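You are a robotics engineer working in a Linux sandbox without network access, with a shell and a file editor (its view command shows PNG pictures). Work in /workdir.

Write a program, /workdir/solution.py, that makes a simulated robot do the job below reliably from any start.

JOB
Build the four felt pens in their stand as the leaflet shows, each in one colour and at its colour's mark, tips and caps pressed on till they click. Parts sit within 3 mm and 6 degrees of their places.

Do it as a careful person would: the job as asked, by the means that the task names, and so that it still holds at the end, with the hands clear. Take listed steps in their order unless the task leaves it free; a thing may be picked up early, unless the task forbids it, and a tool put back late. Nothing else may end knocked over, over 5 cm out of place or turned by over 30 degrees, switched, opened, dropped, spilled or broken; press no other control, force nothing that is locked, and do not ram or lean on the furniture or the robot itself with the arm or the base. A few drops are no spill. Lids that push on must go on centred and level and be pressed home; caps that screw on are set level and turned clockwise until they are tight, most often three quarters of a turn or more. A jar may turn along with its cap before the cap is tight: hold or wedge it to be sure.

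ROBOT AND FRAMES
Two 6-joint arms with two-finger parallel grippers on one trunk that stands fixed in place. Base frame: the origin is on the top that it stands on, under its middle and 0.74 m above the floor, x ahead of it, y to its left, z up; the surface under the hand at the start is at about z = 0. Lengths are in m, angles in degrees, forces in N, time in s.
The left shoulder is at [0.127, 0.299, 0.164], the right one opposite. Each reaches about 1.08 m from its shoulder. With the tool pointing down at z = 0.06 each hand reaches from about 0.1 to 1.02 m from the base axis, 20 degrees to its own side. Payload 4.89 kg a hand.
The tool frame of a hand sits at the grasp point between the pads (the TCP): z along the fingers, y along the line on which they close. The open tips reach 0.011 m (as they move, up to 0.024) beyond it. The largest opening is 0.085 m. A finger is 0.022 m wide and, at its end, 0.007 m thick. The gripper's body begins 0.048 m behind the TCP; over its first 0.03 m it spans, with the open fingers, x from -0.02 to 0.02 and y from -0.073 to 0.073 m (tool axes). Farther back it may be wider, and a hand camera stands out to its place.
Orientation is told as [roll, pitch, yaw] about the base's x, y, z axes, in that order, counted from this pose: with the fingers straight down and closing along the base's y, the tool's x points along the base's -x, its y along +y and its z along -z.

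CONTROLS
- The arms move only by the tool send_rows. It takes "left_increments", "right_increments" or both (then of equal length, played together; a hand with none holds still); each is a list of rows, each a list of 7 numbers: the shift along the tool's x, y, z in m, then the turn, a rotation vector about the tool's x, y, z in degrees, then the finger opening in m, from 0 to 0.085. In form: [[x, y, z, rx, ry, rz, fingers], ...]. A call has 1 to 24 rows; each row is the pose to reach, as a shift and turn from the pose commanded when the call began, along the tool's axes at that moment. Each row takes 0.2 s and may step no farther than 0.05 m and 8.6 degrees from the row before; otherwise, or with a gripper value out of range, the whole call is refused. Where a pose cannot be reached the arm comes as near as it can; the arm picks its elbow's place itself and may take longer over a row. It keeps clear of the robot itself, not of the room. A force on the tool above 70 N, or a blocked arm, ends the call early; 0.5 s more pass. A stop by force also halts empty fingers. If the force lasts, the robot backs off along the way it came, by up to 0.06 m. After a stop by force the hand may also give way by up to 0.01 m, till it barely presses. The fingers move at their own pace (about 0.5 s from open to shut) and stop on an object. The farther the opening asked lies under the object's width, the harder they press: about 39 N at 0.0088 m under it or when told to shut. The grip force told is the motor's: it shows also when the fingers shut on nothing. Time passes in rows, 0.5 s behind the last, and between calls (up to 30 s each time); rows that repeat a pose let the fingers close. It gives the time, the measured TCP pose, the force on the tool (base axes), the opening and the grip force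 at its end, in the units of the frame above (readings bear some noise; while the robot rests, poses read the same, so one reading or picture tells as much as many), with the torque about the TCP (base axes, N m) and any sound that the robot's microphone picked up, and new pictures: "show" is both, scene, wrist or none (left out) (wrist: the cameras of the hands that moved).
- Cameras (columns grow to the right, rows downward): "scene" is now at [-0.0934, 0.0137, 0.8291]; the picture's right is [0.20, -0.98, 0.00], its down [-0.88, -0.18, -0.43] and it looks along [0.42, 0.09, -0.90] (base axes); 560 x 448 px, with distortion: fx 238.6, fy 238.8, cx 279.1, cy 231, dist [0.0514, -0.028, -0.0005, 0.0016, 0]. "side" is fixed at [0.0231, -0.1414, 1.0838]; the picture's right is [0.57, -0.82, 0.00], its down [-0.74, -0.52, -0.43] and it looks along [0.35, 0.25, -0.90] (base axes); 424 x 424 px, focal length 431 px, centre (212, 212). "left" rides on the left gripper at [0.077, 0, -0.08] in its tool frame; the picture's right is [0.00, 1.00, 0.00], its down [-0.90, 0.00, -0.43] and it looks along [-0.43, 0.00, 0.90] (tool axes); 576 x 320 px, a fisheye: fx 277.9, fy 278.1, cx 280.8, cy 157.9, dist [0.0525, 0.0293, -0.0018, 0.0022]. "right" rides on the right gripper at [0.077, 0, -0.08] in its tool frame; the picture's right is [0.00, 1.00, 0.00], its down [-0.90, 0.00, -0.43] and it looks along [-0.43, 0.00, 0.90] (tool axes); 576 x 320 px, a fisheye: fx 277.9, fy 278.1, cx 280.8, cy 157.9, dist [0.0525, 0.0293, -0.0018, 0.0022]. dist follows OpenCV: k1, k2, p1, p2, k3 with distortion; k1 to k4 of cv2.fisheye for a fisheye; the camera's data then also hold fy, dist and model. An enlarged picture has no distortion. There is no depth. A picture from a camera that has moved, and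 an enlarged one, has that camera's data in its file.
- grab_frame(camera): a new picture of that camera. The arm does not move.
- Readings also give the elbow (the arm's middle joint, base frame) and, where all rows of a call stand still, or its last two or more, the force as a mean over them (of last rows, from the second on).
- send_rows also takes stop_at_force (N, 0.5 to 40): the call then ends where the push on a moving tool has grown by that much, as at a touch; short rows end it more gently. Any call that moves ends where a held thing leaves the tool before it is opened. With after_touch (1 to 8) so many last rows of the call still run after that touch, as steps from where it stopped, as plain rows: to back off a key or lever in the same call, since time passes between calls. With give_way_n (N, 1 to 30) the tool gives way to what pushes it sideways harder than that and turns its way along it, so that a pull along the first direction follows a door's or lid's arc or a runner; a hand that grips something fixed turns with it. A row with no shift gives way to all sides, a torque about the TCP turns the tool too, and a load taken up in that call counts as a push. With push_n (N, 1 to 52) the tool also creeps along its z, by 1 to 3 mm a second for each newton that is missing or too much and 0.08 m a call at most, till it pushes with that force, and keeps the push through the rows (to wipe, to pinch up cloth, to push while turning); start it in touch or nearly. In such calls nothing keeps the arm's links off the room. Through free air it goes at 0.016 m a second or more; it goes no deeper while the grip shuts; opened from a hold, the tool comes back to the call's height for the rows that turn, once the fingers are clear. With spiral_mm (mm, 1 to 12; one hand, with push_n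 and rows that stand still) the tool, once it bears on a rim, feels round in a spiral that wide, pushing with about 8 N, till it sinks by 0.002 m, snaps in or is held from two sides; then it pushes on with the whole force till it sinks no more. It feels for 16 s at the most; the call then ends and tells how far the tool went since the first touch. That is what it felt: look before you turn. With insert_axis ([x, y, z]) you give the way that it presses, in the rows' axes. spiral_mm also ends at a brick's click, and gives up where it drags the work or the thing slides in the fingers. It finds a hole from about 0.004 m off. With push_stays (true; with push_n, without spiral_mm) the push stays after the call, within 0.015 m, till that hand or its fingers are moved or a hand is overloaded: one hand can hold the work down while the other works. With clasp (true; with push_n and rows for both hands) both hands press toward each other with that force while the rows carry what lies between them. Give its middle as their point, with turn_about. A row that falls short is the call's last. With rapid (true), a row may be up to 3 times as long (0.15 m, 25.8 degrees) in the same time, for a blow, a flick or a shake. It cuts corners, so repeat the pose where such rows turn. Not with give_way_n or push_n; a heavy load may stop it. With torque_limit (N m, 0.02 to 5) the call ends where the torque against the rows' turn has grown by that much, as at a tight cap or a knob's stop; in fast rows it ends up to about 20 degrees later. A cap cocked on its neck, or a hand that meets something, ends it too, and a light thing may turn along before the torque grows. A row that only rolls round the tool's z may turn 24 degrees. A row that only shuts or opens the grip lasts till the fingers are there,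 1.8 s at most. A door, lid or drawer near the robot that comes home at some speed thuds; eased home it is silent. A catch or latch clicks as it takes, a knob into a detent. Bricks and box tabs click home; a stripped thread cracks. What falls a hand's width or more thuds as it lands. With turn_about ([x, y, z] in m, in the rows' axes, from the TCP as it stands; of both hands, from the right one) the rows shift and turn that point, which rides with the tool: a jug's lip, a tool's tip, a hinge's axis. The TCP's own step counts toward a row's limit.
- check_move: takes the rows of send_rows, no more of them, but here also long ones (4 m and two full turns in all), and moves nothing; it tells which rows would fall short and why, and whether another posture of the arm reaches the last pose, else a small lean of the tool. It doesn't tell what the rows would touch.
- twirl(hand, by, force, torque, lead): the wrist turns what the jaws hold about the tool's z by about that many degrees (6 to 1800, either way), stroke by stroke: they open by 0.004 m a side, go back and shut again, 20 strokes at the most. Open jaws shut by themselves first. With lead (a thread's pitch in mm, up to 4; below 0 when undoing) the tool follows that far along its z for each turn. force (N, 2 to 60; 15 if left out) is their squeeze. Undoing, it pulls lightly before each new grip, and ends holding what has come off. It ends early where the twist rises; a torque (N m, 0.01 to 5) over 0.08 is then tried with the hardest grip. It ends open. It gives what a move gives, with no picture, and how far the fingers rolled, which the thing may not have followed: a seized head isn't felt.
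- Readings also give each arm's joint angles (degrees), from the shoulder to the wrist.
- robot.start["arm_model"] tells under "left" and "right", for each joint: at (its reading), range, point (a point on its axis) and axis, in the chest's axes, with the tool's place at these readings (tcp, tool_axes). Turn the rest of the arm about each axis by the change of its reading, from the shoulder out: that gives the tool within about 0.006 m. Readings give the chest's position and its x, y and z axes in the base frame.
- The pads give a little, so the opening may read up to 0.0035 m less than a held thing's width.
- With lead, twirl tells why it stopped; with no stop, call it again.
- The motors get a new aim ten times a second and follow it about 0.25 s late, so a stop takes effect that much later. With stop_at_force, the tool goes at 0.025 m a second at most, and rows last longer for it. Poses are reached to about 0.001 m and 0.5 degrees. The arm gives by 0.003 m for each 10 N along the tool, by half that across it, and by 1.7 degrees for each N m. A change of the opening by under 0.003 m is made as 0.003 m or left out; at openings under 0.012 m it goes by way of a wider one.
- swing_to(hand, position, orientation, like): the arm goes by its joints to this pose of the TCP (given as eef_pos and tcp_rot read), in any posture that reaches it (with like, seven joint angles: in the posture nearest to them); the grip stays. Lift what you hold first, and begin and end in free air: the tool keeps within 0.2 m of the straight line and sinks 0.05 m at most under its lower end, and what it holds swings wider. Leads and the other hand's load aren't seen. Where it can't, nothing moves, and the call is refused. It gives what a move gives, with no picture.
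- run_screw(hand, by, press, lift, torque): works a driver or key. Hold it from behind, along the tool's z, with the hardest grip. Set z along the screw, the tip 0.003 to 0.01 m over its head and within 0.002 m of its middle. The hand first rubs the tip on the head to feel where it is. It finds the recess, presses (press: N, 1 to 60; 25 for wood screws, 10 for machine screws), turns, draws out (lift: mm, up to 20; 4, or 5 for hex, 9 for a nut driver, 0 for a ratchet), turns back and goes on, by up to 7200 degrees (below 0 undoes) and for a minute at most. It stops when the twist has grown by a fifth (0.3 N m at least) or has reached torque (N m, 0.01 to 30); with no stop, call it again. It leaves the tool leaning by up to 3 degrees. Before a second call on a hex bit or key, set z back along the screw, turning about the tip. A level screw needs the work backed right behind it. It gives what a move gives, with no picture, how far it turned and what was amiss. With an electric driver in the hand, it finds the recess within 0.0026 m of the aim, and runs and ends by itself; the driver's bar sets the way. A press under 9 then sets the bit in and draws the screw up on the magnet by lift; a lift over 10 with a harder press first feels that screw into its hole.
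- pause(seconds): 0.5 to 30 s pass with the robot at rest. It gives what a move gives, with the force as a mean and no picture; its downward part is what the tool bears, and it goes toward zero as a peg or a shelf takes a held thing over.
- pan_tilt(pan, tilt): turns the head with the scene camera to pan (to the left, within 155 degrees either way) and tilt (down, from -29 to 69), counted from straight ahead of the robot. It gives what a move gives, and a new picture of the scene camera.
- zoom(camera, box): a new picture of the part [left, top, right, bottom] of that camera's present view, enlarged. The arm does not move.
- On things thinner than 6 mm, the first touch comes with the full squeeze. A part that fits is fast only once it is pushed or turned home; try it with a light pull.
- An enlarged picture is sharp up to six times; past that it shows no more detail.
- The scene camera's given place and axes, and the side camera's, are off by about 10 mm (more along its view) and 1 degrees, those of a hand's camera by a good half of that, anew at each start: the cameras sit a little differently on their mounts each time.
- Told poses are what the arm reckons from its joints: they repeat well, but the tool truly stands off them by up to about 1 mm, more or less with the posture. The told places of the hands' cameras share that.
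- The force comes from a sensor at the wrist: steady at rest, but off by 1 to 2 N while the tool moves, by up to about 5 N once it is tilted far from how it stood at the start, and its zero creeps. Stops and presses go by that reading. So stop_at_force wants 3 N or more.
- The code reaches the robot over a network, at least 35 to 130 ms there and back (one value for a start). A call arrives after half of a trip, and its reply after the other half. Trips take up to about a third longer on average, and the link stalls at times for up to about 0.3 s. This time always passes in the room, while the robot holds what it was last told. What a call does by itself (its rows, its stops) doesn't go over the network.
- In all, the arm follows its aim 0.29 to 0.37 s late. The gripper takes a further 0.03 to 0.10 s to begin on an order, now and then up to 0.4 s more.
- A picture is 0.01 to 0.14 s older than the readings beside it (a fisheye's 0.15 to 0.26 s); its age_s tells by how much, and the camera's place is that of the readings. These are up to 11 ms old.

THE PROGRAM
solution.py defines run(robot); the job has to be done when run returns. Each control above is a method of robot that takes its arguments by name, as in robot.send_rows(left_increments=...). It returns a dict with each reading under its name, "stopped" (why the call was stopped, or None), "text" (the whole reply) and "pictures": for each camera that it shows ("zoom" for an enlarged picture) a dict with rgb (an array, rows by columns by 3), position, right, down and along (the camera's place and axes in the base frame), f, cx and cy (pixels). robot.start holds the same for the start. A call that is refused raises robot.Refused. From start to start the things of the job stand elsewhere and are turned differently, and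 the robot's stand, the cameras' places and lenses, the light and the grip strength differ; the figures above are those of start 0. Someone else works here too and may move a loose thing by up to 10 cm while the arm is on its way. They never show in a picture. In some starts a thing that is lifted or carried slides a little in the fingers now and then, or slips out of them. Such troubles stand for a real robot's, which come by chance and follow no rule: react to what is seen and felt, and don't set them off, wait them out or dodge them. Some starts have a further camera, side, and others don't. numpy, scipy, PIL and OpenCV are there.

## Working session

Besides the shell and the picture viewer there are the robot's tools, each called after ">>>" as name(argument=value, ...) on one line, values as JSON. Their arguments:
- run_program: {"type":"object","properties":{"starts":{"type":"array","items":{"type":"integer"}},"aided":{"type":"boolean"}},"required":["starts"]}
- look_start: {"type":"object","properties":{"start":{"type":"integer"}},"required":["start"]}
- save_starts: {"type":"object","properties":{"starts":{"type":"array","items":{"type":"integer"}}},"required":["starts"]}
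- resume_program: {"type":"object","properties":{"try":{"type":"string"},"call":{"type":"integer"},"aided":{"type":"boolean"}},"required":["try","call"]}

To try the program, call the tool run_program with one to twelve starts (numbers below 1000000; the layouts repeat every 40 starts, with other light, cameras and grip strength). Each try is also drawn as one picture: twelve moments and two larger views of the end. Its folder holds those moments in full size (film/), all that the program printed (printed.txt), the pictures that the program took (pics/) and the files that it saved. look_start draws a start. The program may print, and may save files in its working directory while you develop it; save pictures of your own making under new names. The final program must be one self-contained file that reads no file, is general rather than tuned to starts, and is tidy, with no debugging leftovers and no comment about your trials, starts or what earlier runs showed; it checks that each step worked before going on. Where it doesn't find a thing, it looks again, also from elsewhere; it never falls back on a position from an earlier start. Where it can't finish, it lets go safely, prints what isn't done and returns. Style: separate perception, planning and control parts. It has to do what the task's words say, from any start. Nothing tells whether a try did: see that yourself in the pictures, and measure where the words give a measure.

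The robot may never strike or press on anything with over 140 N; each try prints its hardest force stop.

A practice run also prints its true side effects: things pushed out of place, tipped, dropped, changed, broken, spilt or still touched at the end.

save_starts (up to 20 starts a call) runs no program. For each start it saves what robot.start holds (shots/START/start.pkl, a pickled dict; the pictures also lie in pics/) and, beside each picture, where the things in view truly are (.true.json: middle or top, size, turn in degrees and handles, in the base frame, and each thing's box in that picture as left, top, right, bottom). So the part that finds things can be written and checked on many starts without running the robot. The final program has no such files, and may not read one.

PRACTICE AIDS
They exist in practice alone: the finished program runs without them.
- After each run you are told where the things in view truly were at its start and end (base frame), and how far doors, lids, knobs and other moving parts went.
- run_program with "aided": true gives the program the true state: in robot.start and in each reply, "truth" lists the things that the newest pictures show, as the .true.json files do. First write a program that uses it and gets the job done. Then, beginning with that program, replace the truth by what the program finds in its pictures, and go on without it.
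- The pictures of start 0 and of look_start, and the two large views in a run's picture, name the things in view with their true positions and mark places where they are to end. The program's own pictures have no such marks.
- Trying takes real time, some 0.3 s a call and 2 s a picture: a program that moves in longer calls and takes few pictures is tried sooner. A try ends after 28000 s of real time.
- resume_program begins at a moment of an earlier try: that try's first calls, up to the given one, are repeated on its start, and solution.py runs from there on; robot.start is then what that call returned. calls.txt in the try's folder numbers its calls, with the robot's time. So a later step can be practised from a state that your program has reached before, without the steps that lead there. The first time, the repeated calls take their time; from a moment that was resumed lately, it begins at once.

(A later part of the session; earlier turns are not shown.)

```bash
cd /workdir && wc -l src/* && cat src/40_planning.py
```

```text
   164 src/10_geometry.py
   322 src/20_kit.py
   128 src/25_robot.py
   577 src/30_perception.py
   459 src/40_planning.py
   157 src/50_control.py
   536 src/60_job.py
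  2343 total
# ======================================================================================
# Planning
# ======================================================================================

ROW_SHIFT, ROW_TURN = 0.045, 8 * DEG  # the most that one row of a move may do
CARRYING_SHIFT = 0.025  # the same with a part in the fingers
HOVER = 22 * MM  # the gap at which a hand stops to look before it goes down
CRUISE_HEIGHT = 0.142  # a hand and its load travel above this, clear of a finished pen
WAITING_HEIGHT = 0.3
FINGER_GAP = 1.2 * MM  # the least room between a finger and what it passes
TWISTING_OPENING = 30 * MM
TWIST_LIMITS = np.array([150, 90, 45, 20]) * DEG  # a cap is turned by the most that there is room for
YAWS = np.arange(0, 360, 15) * DEG
# Angles in degrees between the fingers and a part that they hold, each with its cost.
FITTING_SLANTS = {0: 0, 20: 0.3, -20: 0.5, 45: 0.6, 55: 1, -45: 1.2, 35: 1.3, 65: 1.6, -60: 1.8}
LAYING_SLANTS = {sign * (90 + off): abs(off) / 40 for sign in (-1, 1) for off in range(-40, 41, 20)}


class World:
    """What is known of the things on the table."""

    def __init__(self):
        self.stand = self.rack = self.board = self.leaflet = None
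        self.walls = NEAREST_WALLS
        self.holes = {}  # colour: number of its hole in the stand
        self.loose = {}  # (shape, colour): the part, where it was last seen
        self.built = {colour: [] for colour in COLOURS}  # colour: the shapes fitted so far

    @property
    def blocks(self):
        return [block for block in (self.stand, self.rack, self.board) if block]

    def seated(self, shape, colour):
        return self.stand.seated(shape, colour, self.holes[colour])

    def place(self, key):
        """Notes that a part, told by its shape and colour, is now in its pen."""
        self.loose.pop(key, None)
        self.built[key[1]].append(key[0])

    def neighbours(self, part):
        """The loose parts close to a part, nearest first, but for its like in their holders."""
        near = [each for each in self.loose.values() if norm(each.middle - part.middle) < 0.07
                and each.key != part.key and not (each.upright and each.shape is part.shape)]
        return sorted(near, key=lambda each: norm(each.middle - part.middle))

    def pens(self, but=None):
        """The pens in the stand as solids, as far as they are built."""
        return [solid for colour, shapes in self.built.items() if colour != but
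                for shape in shapes if shape is not CORE
                for solid in self.seated(shape, colour).solids]

    def solids(self, but=None):
        """All that is in the way, except one pen (by colour) or one part (by shape and colour)."""
        things = [*self.blocks, self.leaflet] + [p for key, p in self.loose.items() if key != but]
        return [*fixtures(self.walls), *self.pens(but),
                *(solid for thing in things if thing for solid in thing.solids)]


class Space:
    """The free space of one arm among some solids."""

    def __init__(self, base, solids):
        self.base, self.solids = base, solids
        self.centres = np.array([solid.centre for solid in solids])
        self.extents = np.array([solid.extent for solid in solids])

    def room(self, points, radii, enough=0.02):
        """The least gap between balls about these points and the solids, up to `enough`."""
        middle = points.mean(0)
        spread = (norm(points - middle) + radii).max()
        near = np.flatnonzero(norm(self.centres - middle) - self.extents - spread < enough)
        return min([enough] + [(self.solids[k].distance(points) - radii).min() for k in near
                               if self.solids[k].distance(middle) - spread < enough])

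    def part_room(self, part, enough=0.02):
        return min(self.room(rod.spine(5 * MM), rod.radius, enough) for rod in part.solids)

    def load_room(self, load, frame):
        """The room around a held part, which has to keep well away from the arm that holds it."""
        own_arm = Space(self.base, Posture.holding(self.base, frame).upper_rods)
        part = moved(load, frame)
        return min(self.part_room(part) - 4 * MM, own_arm.part_room(part, 0.05) - 0.024)

    def clearance(self, frame, opening, leeway=0):
        """The least room around the arm and hand; far below zero if the pose cannot be taken."""
        posture = Posture.holding(self.base, frame)
        points, rooms = hand_skin(round(opening, 3))
        points = apply(frame, points)
        if posture.ease < -leeway or (points[:, 2] - rooms).min() < -MM:
            return -1.0
        arm = np.vstack([posture.wrist_points, posture.upper_rods[3].spine(0.04)])
        shoulder = posture.upper_rods[1].spine(0.03)
        return min(self.room(points[rooms == 0], 0), self.room(points[rooms > 0], rooms[rooms > 0]),
                   self.room(arm, 0.055), arm[:, 2].min() - 0.06, self.room(shoulder, 0.065))

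    def way_down(self, frame, opening, height):
        """The least room on the way straight down to a frame from this far above it."""
        least = np.inf
        for lift in (0, *np.arange(height, 0, -0.025)):
            least = min(least, self.clearance(shifted(frame, lift * UP), opening))
            if least < 0:
                break
        return least

    def strain(self, frame, room):
        """A cost for a pose that is tight for the hand or for the arm."""
        ease = Posture.holding(self.base, frame).ease
        return 2 * ramp(room, 4 * MM, 0) + 0.3 * ramp(room, 0.02, 0) + ramp(ease, 0.04, 0)

    def routes(self, start, goal, openings, load=None, gap=6 * MM):
        """Free ways up and across to above a goal, as rows; `openings` are those at both ends."""
        def is_free(frame, gap):
            return (self.clearance(frame, max(openings), 8 * MM - gap) > gap
                    and (not load or self.load_room(load, frame) > gap))

        if self.clearance(goal, openings[1]) < min(gap, 0):
            return
        cruise = max(start[2, 3], goal[2, 3])
        if norm((goal - start)[:2, 3]) > 0.02:
            cruise = CRUISE_HEIGHT + max(overhang(each, load) for each in (start, goal))
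        tried = set()
        for height in cruise + np.array([0, 0.02, 0.05, 0.09, 0.14, -0.025, -0.05, -0.075]):
            lifts = tuple(max(height - frame[2, 3], 0) for frame in (start, goal))
            first, last = shifted(start, lifts[0] * UP), shifted(goal, lifts[1] * UP)
            if (lifts not in tried and is_free(first, gap) and is_free(last, gap + 2 * MM)
                    and self.way_down(goal, openings[1], lifts[1]) > min(gap, 0)):
                for path in sweeps(self.base, first, last):
                    rows = eased(path, CARRYING_SHIFT)
                    if all(is_free(frame, gap) for frame in rows):
                        yield straight(start, first) + (rows if load else eased(path, ROW_SHIFT))
                        break
            tried.add(lifts)


def lowest_fingertip(frame):
    return apply(frame, fingertip(0) * UP)[2] - PAD_HALF_WIDTH * abs(frame[2, 0])


def overhang(frame, load):
    """How far the fingers, or what they hold, reach below the TCP."""
    ends = apply(frame, [load.at(0), load.top])[:, 2] if load else []
    return frame[2, 3] - min([lowest_fingertip(frame), *ends])


def eased(frame_at, row_shift):
    """Rows along a path, given as a function from 0 to 1, that start and end gently."""
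    count = 1
    while True:
        shares = np.linspace(0, 1, count + 1)
        frames = [frame_at(share) for share in shares - 0.07 * np.sin(2 * np.pi * shares)]
        excess = max(max(norm(b[:3, 3] - a[:3, 3]) / row_shift,
                         norm(turn_vector(b[:3, :3] @ a[:3, :3].T)) / ROW_TURN)
                     for a, b in zip(frames, frames[1:]))
        if excess <= 1 and count > 1:
            return frames[1:]
        count = max(int(count * excess), count) + 1


def straight(start, goal, row_shift=ROW_SHIFT):
    """Rows along the straight line from one tool frame to another."""
    shift, spin = goal[:3, 3] - start[:3, 3], turn_vector(goal[:3, :3] @ start[:3, :3].T)
    return eased(lambda share: pose(turn(share * spin) @ start[:3, :3],
                                    start[:3, 3] + share * shift), row_shift)


def sweeps(base, start, goal):
    """Paths along which the joints turn smoothly: the direct one, then ever wider detours.

    On a detour the arm is drawn in or raised midway, or the hand is first set upright.
    """
    def curve(second, third):
        return lambda t: Posture(base, (1 - t) ** 2 * ((1 - t) * first + 3 * t * second)
                                 + t ** 2 * (3 * (1 - t) * third + t * last)).frame

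    first, last = ends = np.array([Posture.holding(base, each).values for each in (start, goal)])
    for tuck, arch in ((0, 0), (0.09, 0), (0.2, 0), (-0.07, 0.07), (0, 0.16)):
        yield curve(*np.linspace(first, last, 4)[1:3] + [0, -tuck, arch, 0, 0, 0])
    for reach in (0.45, 0.3):
        yield curve(*ends * [1, 0, 1, 0, 0, 1] + [0, reach, 0, 0, 0, 0])


def drawn_back(frame):
    """The nearest tool frame that is above the leaflet, and clear of the walls and the shelf."""
    return pose(frame[:3, :3], [min(frame[0, 3], 0.52), min(frame[1, 3], 0.45), WAITING_HEIGHT])


def rest_posture(base, load=None):
    """Where an arm waits: beside the work, or, the right one when empty, turned away from it."""
    azimuth, reach = (np.sign(base[1]) * 28, 0.36) if load or base[1] > 0 else (-160, 0.48)
    return Posture(base, np.array([azimuth * DEG, reach, WAITING_HEIGHT, 0, 0, 0]))


def viewpoints(base, present, target, offset):
    """Tool frames that aim the hand's camera at a target from about this offset, best first."""
    aim = swing(-UP, -unit(offset))
    axes = [aim @ turn(yaw * UP) @ turn([0, CAMERA_GAZE, 0]) @ FINGERS_DOWN for yaw in YAWS[::2]]
    roll = Posture.holding(base, present).roll
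    for eye in (target + stretch * offset for stretch in (1, 1.2, 1.5)):
        postures = [Posture.holding(base, pose(each, eye - each @ CAMERA_PLACE)) for each in axes]
        postures.sort(key=lambda each: abs(each.roll - roll) + 2 * ramp(each.ease, 0.04, 0))
        for posture in postures:
            if posture.ease > 0 and not any(rod.hides(eye, around(target, 0.025)).any()
                                            for rod in posture.upper_rods):
                yield posture.frame


def sight_lines(part, solids):
    """Offsets from which none of the solids hides a lying part, best first."""
    back = np.array([part.at(0), part.middle, part.top]) + part.shape.radius * UP
    for lean, side in itertools.product((20, 32, 8), (55, -125, 125, -55, 90, -90, 0, 180)):
        aside = np.tan(lean * DEG) * heading(bearing(part.axis) + side * DEG)
        offset = 0.22 * unit(UP + aside)
        if not any(solid.hides(part.middle + offset, back).any() for solid in solids):
            yield offset


def camera_pose(eye, yaw, lean):
    """The tool frame with its camera at `eye`, leaning and turned from looking straight down."""
    axes = turn(yaw * UP) @ turn([0, CAMERA_GAZE - lean, 0]) @ FINGERS_DOWN
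    return pose(axes, eye - axes @ CAMERA_PLACE)


def survey_poses(base, repeat):
    """Spots that cover an arm's half of the table, each with a tool frame high above it.

    Repeated searches cover more of the table, each time from somewhere else.
    """
    spots = [(0.32, y) for y in (0.48, 0.32, 0.16, 0)]
    if repeat:
        spots += [(0.12, y) for y in (0, 0.17, 0.34, 0.58)] + [(0.32, 0.64)]
        spots += [(0.54, y) for y in (0.6, 0.42, 0.24)]
    for x, y in np.array(spots) * [1, np.sign(base[1])]:
        eye = np.array([np.clip(x, 0.3, 0.43), min(y, 0.44), 0.39 if x < 0.4 else 0.365])
        eye += bool(repeat) * 0.04 * heading(2.4 * repeat)
        yield np.array([x, y, 0]), camera_pose(eye, 0, np.arctan2(x - eye[0], eye[2]))


def calibration_poses(stand):
    """Tool frames that show the stand from many sides and in several parts of the picture."""
    sights = ((0, 0, 0.33, 0.11), (0, 0, 0.33, -0.11), (0, -22, 0.3, 0), (0, 30, 0.27, 0),
              (70, 5, 0.3, 0.08), (-70, 5, 0.3, -0.08))
    for spin, scale in ((0, 1), (-35, 0.85), (35, 0.85)):
        for yaw, lean, distance, aside in sights[::-1] if spin else sights:
            yaw, lean = (yaw + spin) * DEG, lean * DEG
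            offset = turn(yaw * UP) @ turn([0, -lean, 0]) @ [0, aside, distance]
            yield camera_pose(stand.middle + scale * offset, yaw, lean)


@dataclass(frozen=True, eq=False)
class Grasp:
    """A way to take a part: the tool's frame, and the part as it then sits in that frame."""

    frame: np.ndarray
    held: Part
    width: float
    opening: float
    cost: float

    @property
    def lift(self):
        """How far over the grasp the fingers are clear of the part and it of its holder."""
        part = moved(self.held, self.frame)
        highest = max(part.top[2], part.at(0)[2]) + part.shape.radius * norm(part.axis[:2])
        return HOVER + highest - lowest_fingertip(self.frame)


def side_hold(slant, depth):
    """A part's frame in the tool, with its foot where it meets the pads, and the pads' length on it.

    The part's axis slants from the tool's -z; the pads' corner reaches `depth` beyond it.
    """
    sign = 1 if slant >= 0 else -1
    axis = np.array([-np.sin(slant), 0, -np.cos(slant)])
    belly = sign * np.array([-np.cos(slant), 0, np.sin(slant)])
    corner = np.array([np.copysign(PAD_HALF_WIDTH, belly[0]), 0, fingertip(0)])
    line = corner - depth * belly + np.arange(-30, 30, 0.25)[:, None] * MM * axis
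    chord = line[(np.abs(line[:, 0]) <= PAD_HALF_WIDTH) & (line[:, 2] <= fingertip(0))]
    across = np.array([0.0, 1.0, 0.0])
    return pose(np.c_[np.cross(across, axis), across, axis], chord[0]), norm(chord[-1] - chord[0])


def side_grasps(part, to_fit, lean=0.0):
    """Grasps across a part's waist: those that can fit it, or those that can lay it down.

    The hand may lean sideways, about the axis of a lying part.
    """
    shape, axis = part.shape, part.axis
    if part.upright:
        axis, depth, closings = np.sign(axis[2]) * UP, PAD_HALF_WIDTH, heading(YAWS)
    else:
        depth = min(shape.radius - 1.3 * MM, 7 * MM) - (shape.radius + 0.01) * abs(lean)
        closings = [sign * turn(lean * axis) @ unit(np.cross(UP, axis)) for sign in (-1, 1)]
    for slant, cost in (FITTING_SLANTS if to_fit else LAYING_SLANTS).items():
        hold, chord = side_hold(slant * DEG, depth)
        best = shape.grip[0] if to_fit else shape.waist.mean() - chord / 2
        for entry in best + np.array([0] if part.upright else range(-24, 25, 3)) * MM:
            contact = min(entry + chord, shape.waist[1]) - max(entry, shape.waist[0])
            if contact < 5 * MM or (to_fit and entry < shape.grip[1]):
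                continue
            held = replace(part, frame=shifted(hold, -entry * hold[:3, 2]))
            for closing in closings:
                frame = pose(np.c_[np.cross(closing, axis), closing, axis],
                             part.at(entry) - entry * axis) @ inverse(held.frame)
                if -frame[2, 2] > np.cos(57 * DEG):
                    yield Grasp(frame, held, 2 * shape.radius, 2 * (shape.radius + shape.clip),
                                cost + 2 * abs(entry - best) / np.ptp(shape.waist) + 15 * abs(lean))


def end_grasps(part):
    """Grasps of a lying cap by its two ends."""
    if part.shape is CAP and abs(part.axis[2]) < 0.2:
        for sign, x in itertools.product((-1, 1), (0, -5 * MM, 5 * MM)):
            closing = sign * unit(part.axis * [1, 1, 0])
            axes = np.c_[np.cross(closing, -UP), closing, -UP]
            frame = pose(axes, part.middle - axes @ [x, 0, fingertip(CAP.length) - 6 * MM])
            yield Grasp(frame, moved(part, inverse(frame)), CAP.length, CAP.length + 2 * MM,
                        1.5 + 100 * abs(x))


def laying_grasps(part):
    """Grasps with which a part can at least be taken to another spot."""
    leans = [0] if part.upright else [0, -11 * DEG, 11 * DEG]
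    return [grasp for lean in leans for grasp in side_grasps(part, False, lean)] + [*end_grasps(part)]


def free_grasps(space, grasps):
    """Those of the grasps that have room, each with its fingers opened to suit, best first."""
    waiting = []
    for grasp in sorted(grasps, key=lambda each: each.cost):
        while waiting and waiting[0].cost < grasp.cost:
            yield waiting.pop(0)
        room = space.way_down(shifted(grasp.frame, 2 * FINGER_GAP * UP), grasp.opening, grasp.lift)
        if (room > 2 * FINGER_GAP and space.clearance(grasp.frame, grasp.opening) > 0
                and space.load_room(grasp.held, shifted(grasp.frame, CRUISE_HEIGHT * UP)) > 0.008):
            waiting.append(replace(grasp, opening=grasp.opening + min(room, 12 * MM),
                                   cost=grasp.cost + space.strain(grasp.frame, room / 2)))
            waiting.sort(key=lambda each: each.cost)
    yield from waiting


def entry_depth(shape):
    """How far a part goes down from where it first meets its place till it is seated."""
    rim = {BARREL: Stand.hole_depth, CAP: TIPPED.length}.get(shape, BARREL.length)
    return rim - shape.seat


def release_opening(shape):
    return 2 * (shape.radius + shape.clip) + 10 * MM


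def finger_stop(frame, shape, seat):
    """How far over its seat a part has to be let go, so that the fingers clear the barrel."""
    rim = seat.at(entry_depth(shape))[2]
    return max(rim + 2 * MM - lowest_fingertip(frame), 0) if shape is CORE else 0


def fittings(space, held, seat):
    """Tool frames in which a held part would sit in its seat, best first."""
    found = []
    for yaw in YAWS:
        frame = pose(turn(yaw * UP), seat.at(0)) @ inverse(held.frame)
        stop = finger_stop(frame, held.shape, seat)
        room = space.way_down(shifted(frame, stop * UP), release_opening(held.shape),
                              entry_depth(held.shape) + HOVER - stop)
        if room > 3 * MM:
            posture = Posture.holding(space.base, frame)
            found.append((space.strain(frame, room) + 0.1 * abs(posture.roll), frame))
    return [frame for _, frame in sorted(found, key=lambda entry: entry[0])]


def direct_grasps(part, seat, space, seat_space):
    """Grasps with which a part can be taken where it is and put into its seat."""
    fits = {}
    for grasp in free_grasps(space, side_grasps(part, to_fit=True)):
        key = grasp.held.frame.round(4).tobytes()
        if key not in fits:
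            fits[key] = bool(fittings(seat_space, grasp.held, seat))
        if fits[key]:
            yield grasp


def layings(space, held, present):
    """Tool frames that put a held part on a free spot of the table, handy for a direct grasp.

    A part that is held along the fingers is stood on its foot; any other is laid on its side.
    """
    down, height = -held.axis, held.shape.length / 2
    if down[2] < np.cos(30 * DEG):
        down, height = unit(UP - held.axis[2] * held.axis), held.shape.radius
    level = swing(down, -UP)
    spots = [np.array([x, y, height])
             for x in np.arange(0.14, 0.47, 0.02) for y in np.arange(-0.5, 0.51, 0.02)]
    costs = [norm(spot - present[:3, 3]) + 0.3 * ramp(norm((spot - space.base)[:2]), 0.36, 0.25)
             - 12 * space.room(spot[None], held.shape.length / 2, 0.04) for spot in spots]
    roll = Posture.holding(space.base, present).roll
    for spot in (spots[k] for k in np.argsort(costs)[:200]):
        found = []
        for axes in (turn(yaw * UP) @ level for yaw in YAWS[::2]):
            frame = pose(axes, spot - axes @ held.middle)
            if (space.part_room(moved(held, frame)) > 0.015
                    and space.way_down(frame, laying_opening(held), 0.04) > 4 * MM):
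                options = [g for g in side_grasps(moved(held, frame), to_fit=True) if g.cost < 0.7]
                follow = next(free_grasps(space, options), None)
                if (follow and follow.cost < 1.3
                        and space.way_down(follow.frame, follow.opening, 0.2) > 0):
                    twist = abs(Posture.holding(space.base, frame).roll - roll)
                    found.append((follow.cost + space.strain(frame, 1) + 0.1 * twist, frame))
        yield from (frame for _, frame in sorted(found, key=lambda entry: entry[0])[:2])


def laying_opening(held):
    return release_opening(held.shape) if abs(held.axis[1]) < 0.5 else held.shape.length + 0.012


def rolls(space, part):
    """Strokes of the shut fingers over a lying part that roll it into the open, best first.

    Each is the tool frame at the first touch and the shift from there.
    """
    found = []
    along, waist = unit(part.axis * [1, 1, 0]), part.at(part.shape.waist.mean())
    before = space.room(waist[None], 0, 0.035)
    for sign, travel in itertools.product((-1, 1), np.array([15, 11, 8, 5, 3]) * MM):
        way = sign * np.cross(UP, along)
        rolled = replace(part, frame=shifted(part.frame, travel * way))
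        gain = space.room(waist[None] + travel * way, 0, 0.035) - before
        if gain < MM or space.part_room(rolled) < min(space.part_room(part), 0) - MM:
            continue
        for yaw, slide in itertools.product(YAWS[::3], np.array([0, -4, 4]) * MM):
            half = PAD_HALF_WIDTH - 4 * MM * np.sin(yaw) ** 2
            touch = waist + slide * along + (half - travel - 2 * MM) * way + part.shape.radius * UP
            frame = pose(turn((bearing(way) + yaw) * UP) @ FINGERS_DOWN, touch + fingertip(0) * UP)
            if travel < 1.4 * half and all(space.way_down(each, 0, HOVER) > FINGER_GAP
                                           for each in (frame, shifted(frame, 2 * travel * way))):
                found.append((0.1 * abs(slide) - gain - half, frame, 2 * travel * way))
    return [stroke for _, *stroke in sorted(found, key=lambda entry: entry[0])]


def upright_grips(space, tip_point, yaws, opening, twist=0.0):
    """Upright tool frames with the fingertips at a point and room to twist, best first."""
    found = []
    for yaw in yaws:
        frame = pose(turn(yaw * UP) @ FINGERS_DOWN, tip_point + fingertip(0) * UP)
        roll = Posture.holding(space.base, frame).roll
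        room = min(space.way_down(turned(frame, turn(angle * UP), tip_point), opening, 0.04)
                   for angle in np.linspace(0, twist, int(abs(twist) / 0.5) + 2))
        if room > 3 * MM and abs(roll - twist) < 170 * DEG:
            found.append((space.strain(frame, room) + 0.1 * abs(roll - twist / 2), frame))
    return [frame for _, frame in sorted(found, key=lambda entry: entry[0])]


def twisting_grips(space, cap, clip, angle):
    """Upright tool frames that hold a standing cap beside its clip and can turn it, best first."""
    return [frame for askew in np.array([0, -16, 16, -32, 32]) * DEG
            for frame in upright_grips(space, cap.at(30 * MM), clip + askew + [0, np.pi],
                                       TWISTING_OPENING, angle)]
```

```bash
cd /workdir && cat src/50_control.py
```

```text
# ======================================================================================
# Control
# ======================================================================================

ROWS_PER_CALL = 20
FEELING_HEIGHT = 0.1  # fingers that go down below this height do so slowly, minding the force
TOUCH_FORCE, BUMP_FORCE, PRESS_FORCE = 4, 9, 52
ARM_GIVE = 0.3 * MM  # for each newton


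class Setback(Exception):
    """A step did not go as planned, so the job has to look again and try anew."""


class Arm:
    """One arm: its readings, the pose it was last told, and the part in its fingers."""

    def __init__(self, robot, side):
        self.robot, self.side, self.reading = robot, side, robot.start
        self.base = np.add(robot.start["arm_model"][side]["point"][0], robot.start["chest position"])
        picture = robot.start["pictures"].get(side) or robot.grab_frame(camera=side)["pictures"][side]
        self.camera = HandCamera(picture)
        self.mount = inverse(self.frame) @ camera_frame(picture)
        self.aim, self.opening = self.frame, WIDE_OPEN
        self.load = None  # in the tool's frame
        self.clicks = 0

    @property
    def frame(self):
        turns = Rotation.from_euler("xyz", self.reading[self.side + "_tcp_rot"], degrees=True)
        return pose(turns.as_matrix() @ FINGERS_DOWN, self.reading[self.side + "_eef_pos"])

    @property
    def force(self):
        return np.array(self.reading[self.side + "_force"])

    @property
    def width(self):
        return self.reading[self.side + "_grip_width"]

    def call(self, control, **arguments):
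        try:
            reply = getattr(self.robot, control)(**arguments)
        except self.robot.Refused as refusal:
            raise Setback(f"a call was refused ({refusal})") from refusal
        self.reading = {**self.reading, **reply}
        self.clicks += any(sound in reply["text"] for sound in ("snap", "click"))
        return reply

    def rows(self, frames):
        """The argument that tells these tool frames, counted from the pose told last."""
        rows, last = [], np.zeros(3)
        for frame in frames:
            change = inverse(self.aim) @ frame
            spin = turn_vector(change[:3, :3])
            last = min(spin, spin - 2 * np.pi * unit(spin), key=lambda each: norm(each - last))
            rows.append([float(value) for value in (*change[:3, 3], *last / DEG, self.opening)])
        return {self.side + "_increments": rows}

    def can_follow(self, frames):
        picks = np.unique(np.linspace(0, len(frames) - 1, 24).round().astype(int))
        try:
            reply = self.robot.check_move(**self.rows([frames[k] for k in picks]))
        except self.robot.Refused:
            return False
        return "fall short" not in reply["text"]

    def follow(self, frames, **options):
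        """Moves through tool frames; tells whether it came to the end."""
        for first in range(0, len(frames), ROWS_PER_CALL):
            batch = frames[first:first + ROWS_PER_CALL]
            reply = self.call("send_rows", **self.rows(batch), **options)
            if reply["stopped"] or "out of reach" in reply["text"]:
                self.settle()
                return False
            self.aim = batch[-1]
        return True

    def settle(self):
        """Lets the arm come to rest and counts further moves from where it then is."""
        self.call("pause", seconds=0.5)
        self.aim = self.frame

    def feel(self, goal, force=TOUCH_FORCE, pace=2.5 * MM):
        """Goes slowly in a straight line; tells whether it came there without a touch."""
        return self.follow(straight(self.aim, goal, pace), stop_at_force=force)

    def sound_out(self, frame, force):
        """Goes down on what is expected at a frame; returns how much higher it is met."""
        if self.feel(shifted(frame, 3 * MM * UP), force, 6 * MM):
            self.feel(shifted(frame, -5 * MM * UP), force, 1.5 * MM)
        return self.frame[2, 3] - frame[2, 3]

    def rise(self, height):
        """Goes straight up, at first slowly."""
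        clear = shifted(self.aim, min(height, 0.02) * UP)
        rows = straight(self.aim, clear, 8 * MM) + straight(clear, shifted(self.aim, height * UP))
        if not self.follow(rows):
            raise Setback("the hand was stopped on its way up")

    def set_fingers(self, opening):
        self.opening = opening
        self.follow([self.aim] * 2)

    def grip(self, width):
        """Shuts the fingers on a thing of about this width, meeting it gently."""
        for opening in (*np.arange(width - 2 * MM, self.opening - 3 * MM, 3.5 * MM)[2::-1], 0):
            self.set_fingers(opening)

    def travel(self, space, goals, opening=None):
        """Goes to the first of the goals that it can get to; returns its number, or None."""
        openings = self.width, self.width if opening is None else opening
        for number, goal in enumerate(goals):
            for rows in space.routes(self.aim, goal, openings, self.load):
                if self.can_follow(rows + straight(rows[-1], goal)):
                    self.opening = self.opening if opening is None else opening
                    self.arrive(rows, goal)
                    return number
        return None

    def arrive(self, rows, goal):
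        """Follows a route and goes down to its goal, near the table slowly."""
        slow = min(FEELING_HEIGHT - lowest_fingertip(goal), rows[-1][2, 3] - goal[2, 3])
        above = shifted(goal, slow * UP) if slow > MM else goal
        if not (self.follow(rows + straight(rows[-1], above))
                and (above is goal or self.feel(goal, BUMP_FORCE, 7 * MM))):
            raise Setback("the hand was stopped on its way")

    def look(self, points):
        """An enlarged picture of these points."""
        self.settle()
        box = self.camera.box_around(local(self.aim @ self.mount @ self.camera.correction, points))
        picture = self.call("zoom", camera=self.side, box=box)["pictures"]["zoom"]
        return View(picture, self.camera, finger_boxes(self.aim, self.width + MM))

    def press(self, floor, unloaded):
        """Pushes down step by step till a click is heard, and takes the push off again.

        It gives up at the greatest force or when the TCP has come down to `floor`. `unloaded`
        is the upward force that is read while the hand touches nothing.
        """
        start, clicks = self.frame, self.clicks

        def step(height):
            drift = np.clip((self.frame - start)[:3, 3] * [1, 1, 0], -MM, MM)
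            self.follow([shifted(self.aim, height * UP - 0.5 * drift)] * 2)
            return self.force[2] - unloaded

        for _ in range(30):
            push = step(-1.5 * MM)
            if self.clicks > clicks or push > PRESS_FORCE or self.frame[2, 3] < floor:
                break
        for _ in range(12):
            if push > 0.7:
                push = step(np.clip(push * ARM_GIVE, 0.5 * MM, 4 * MM))
```

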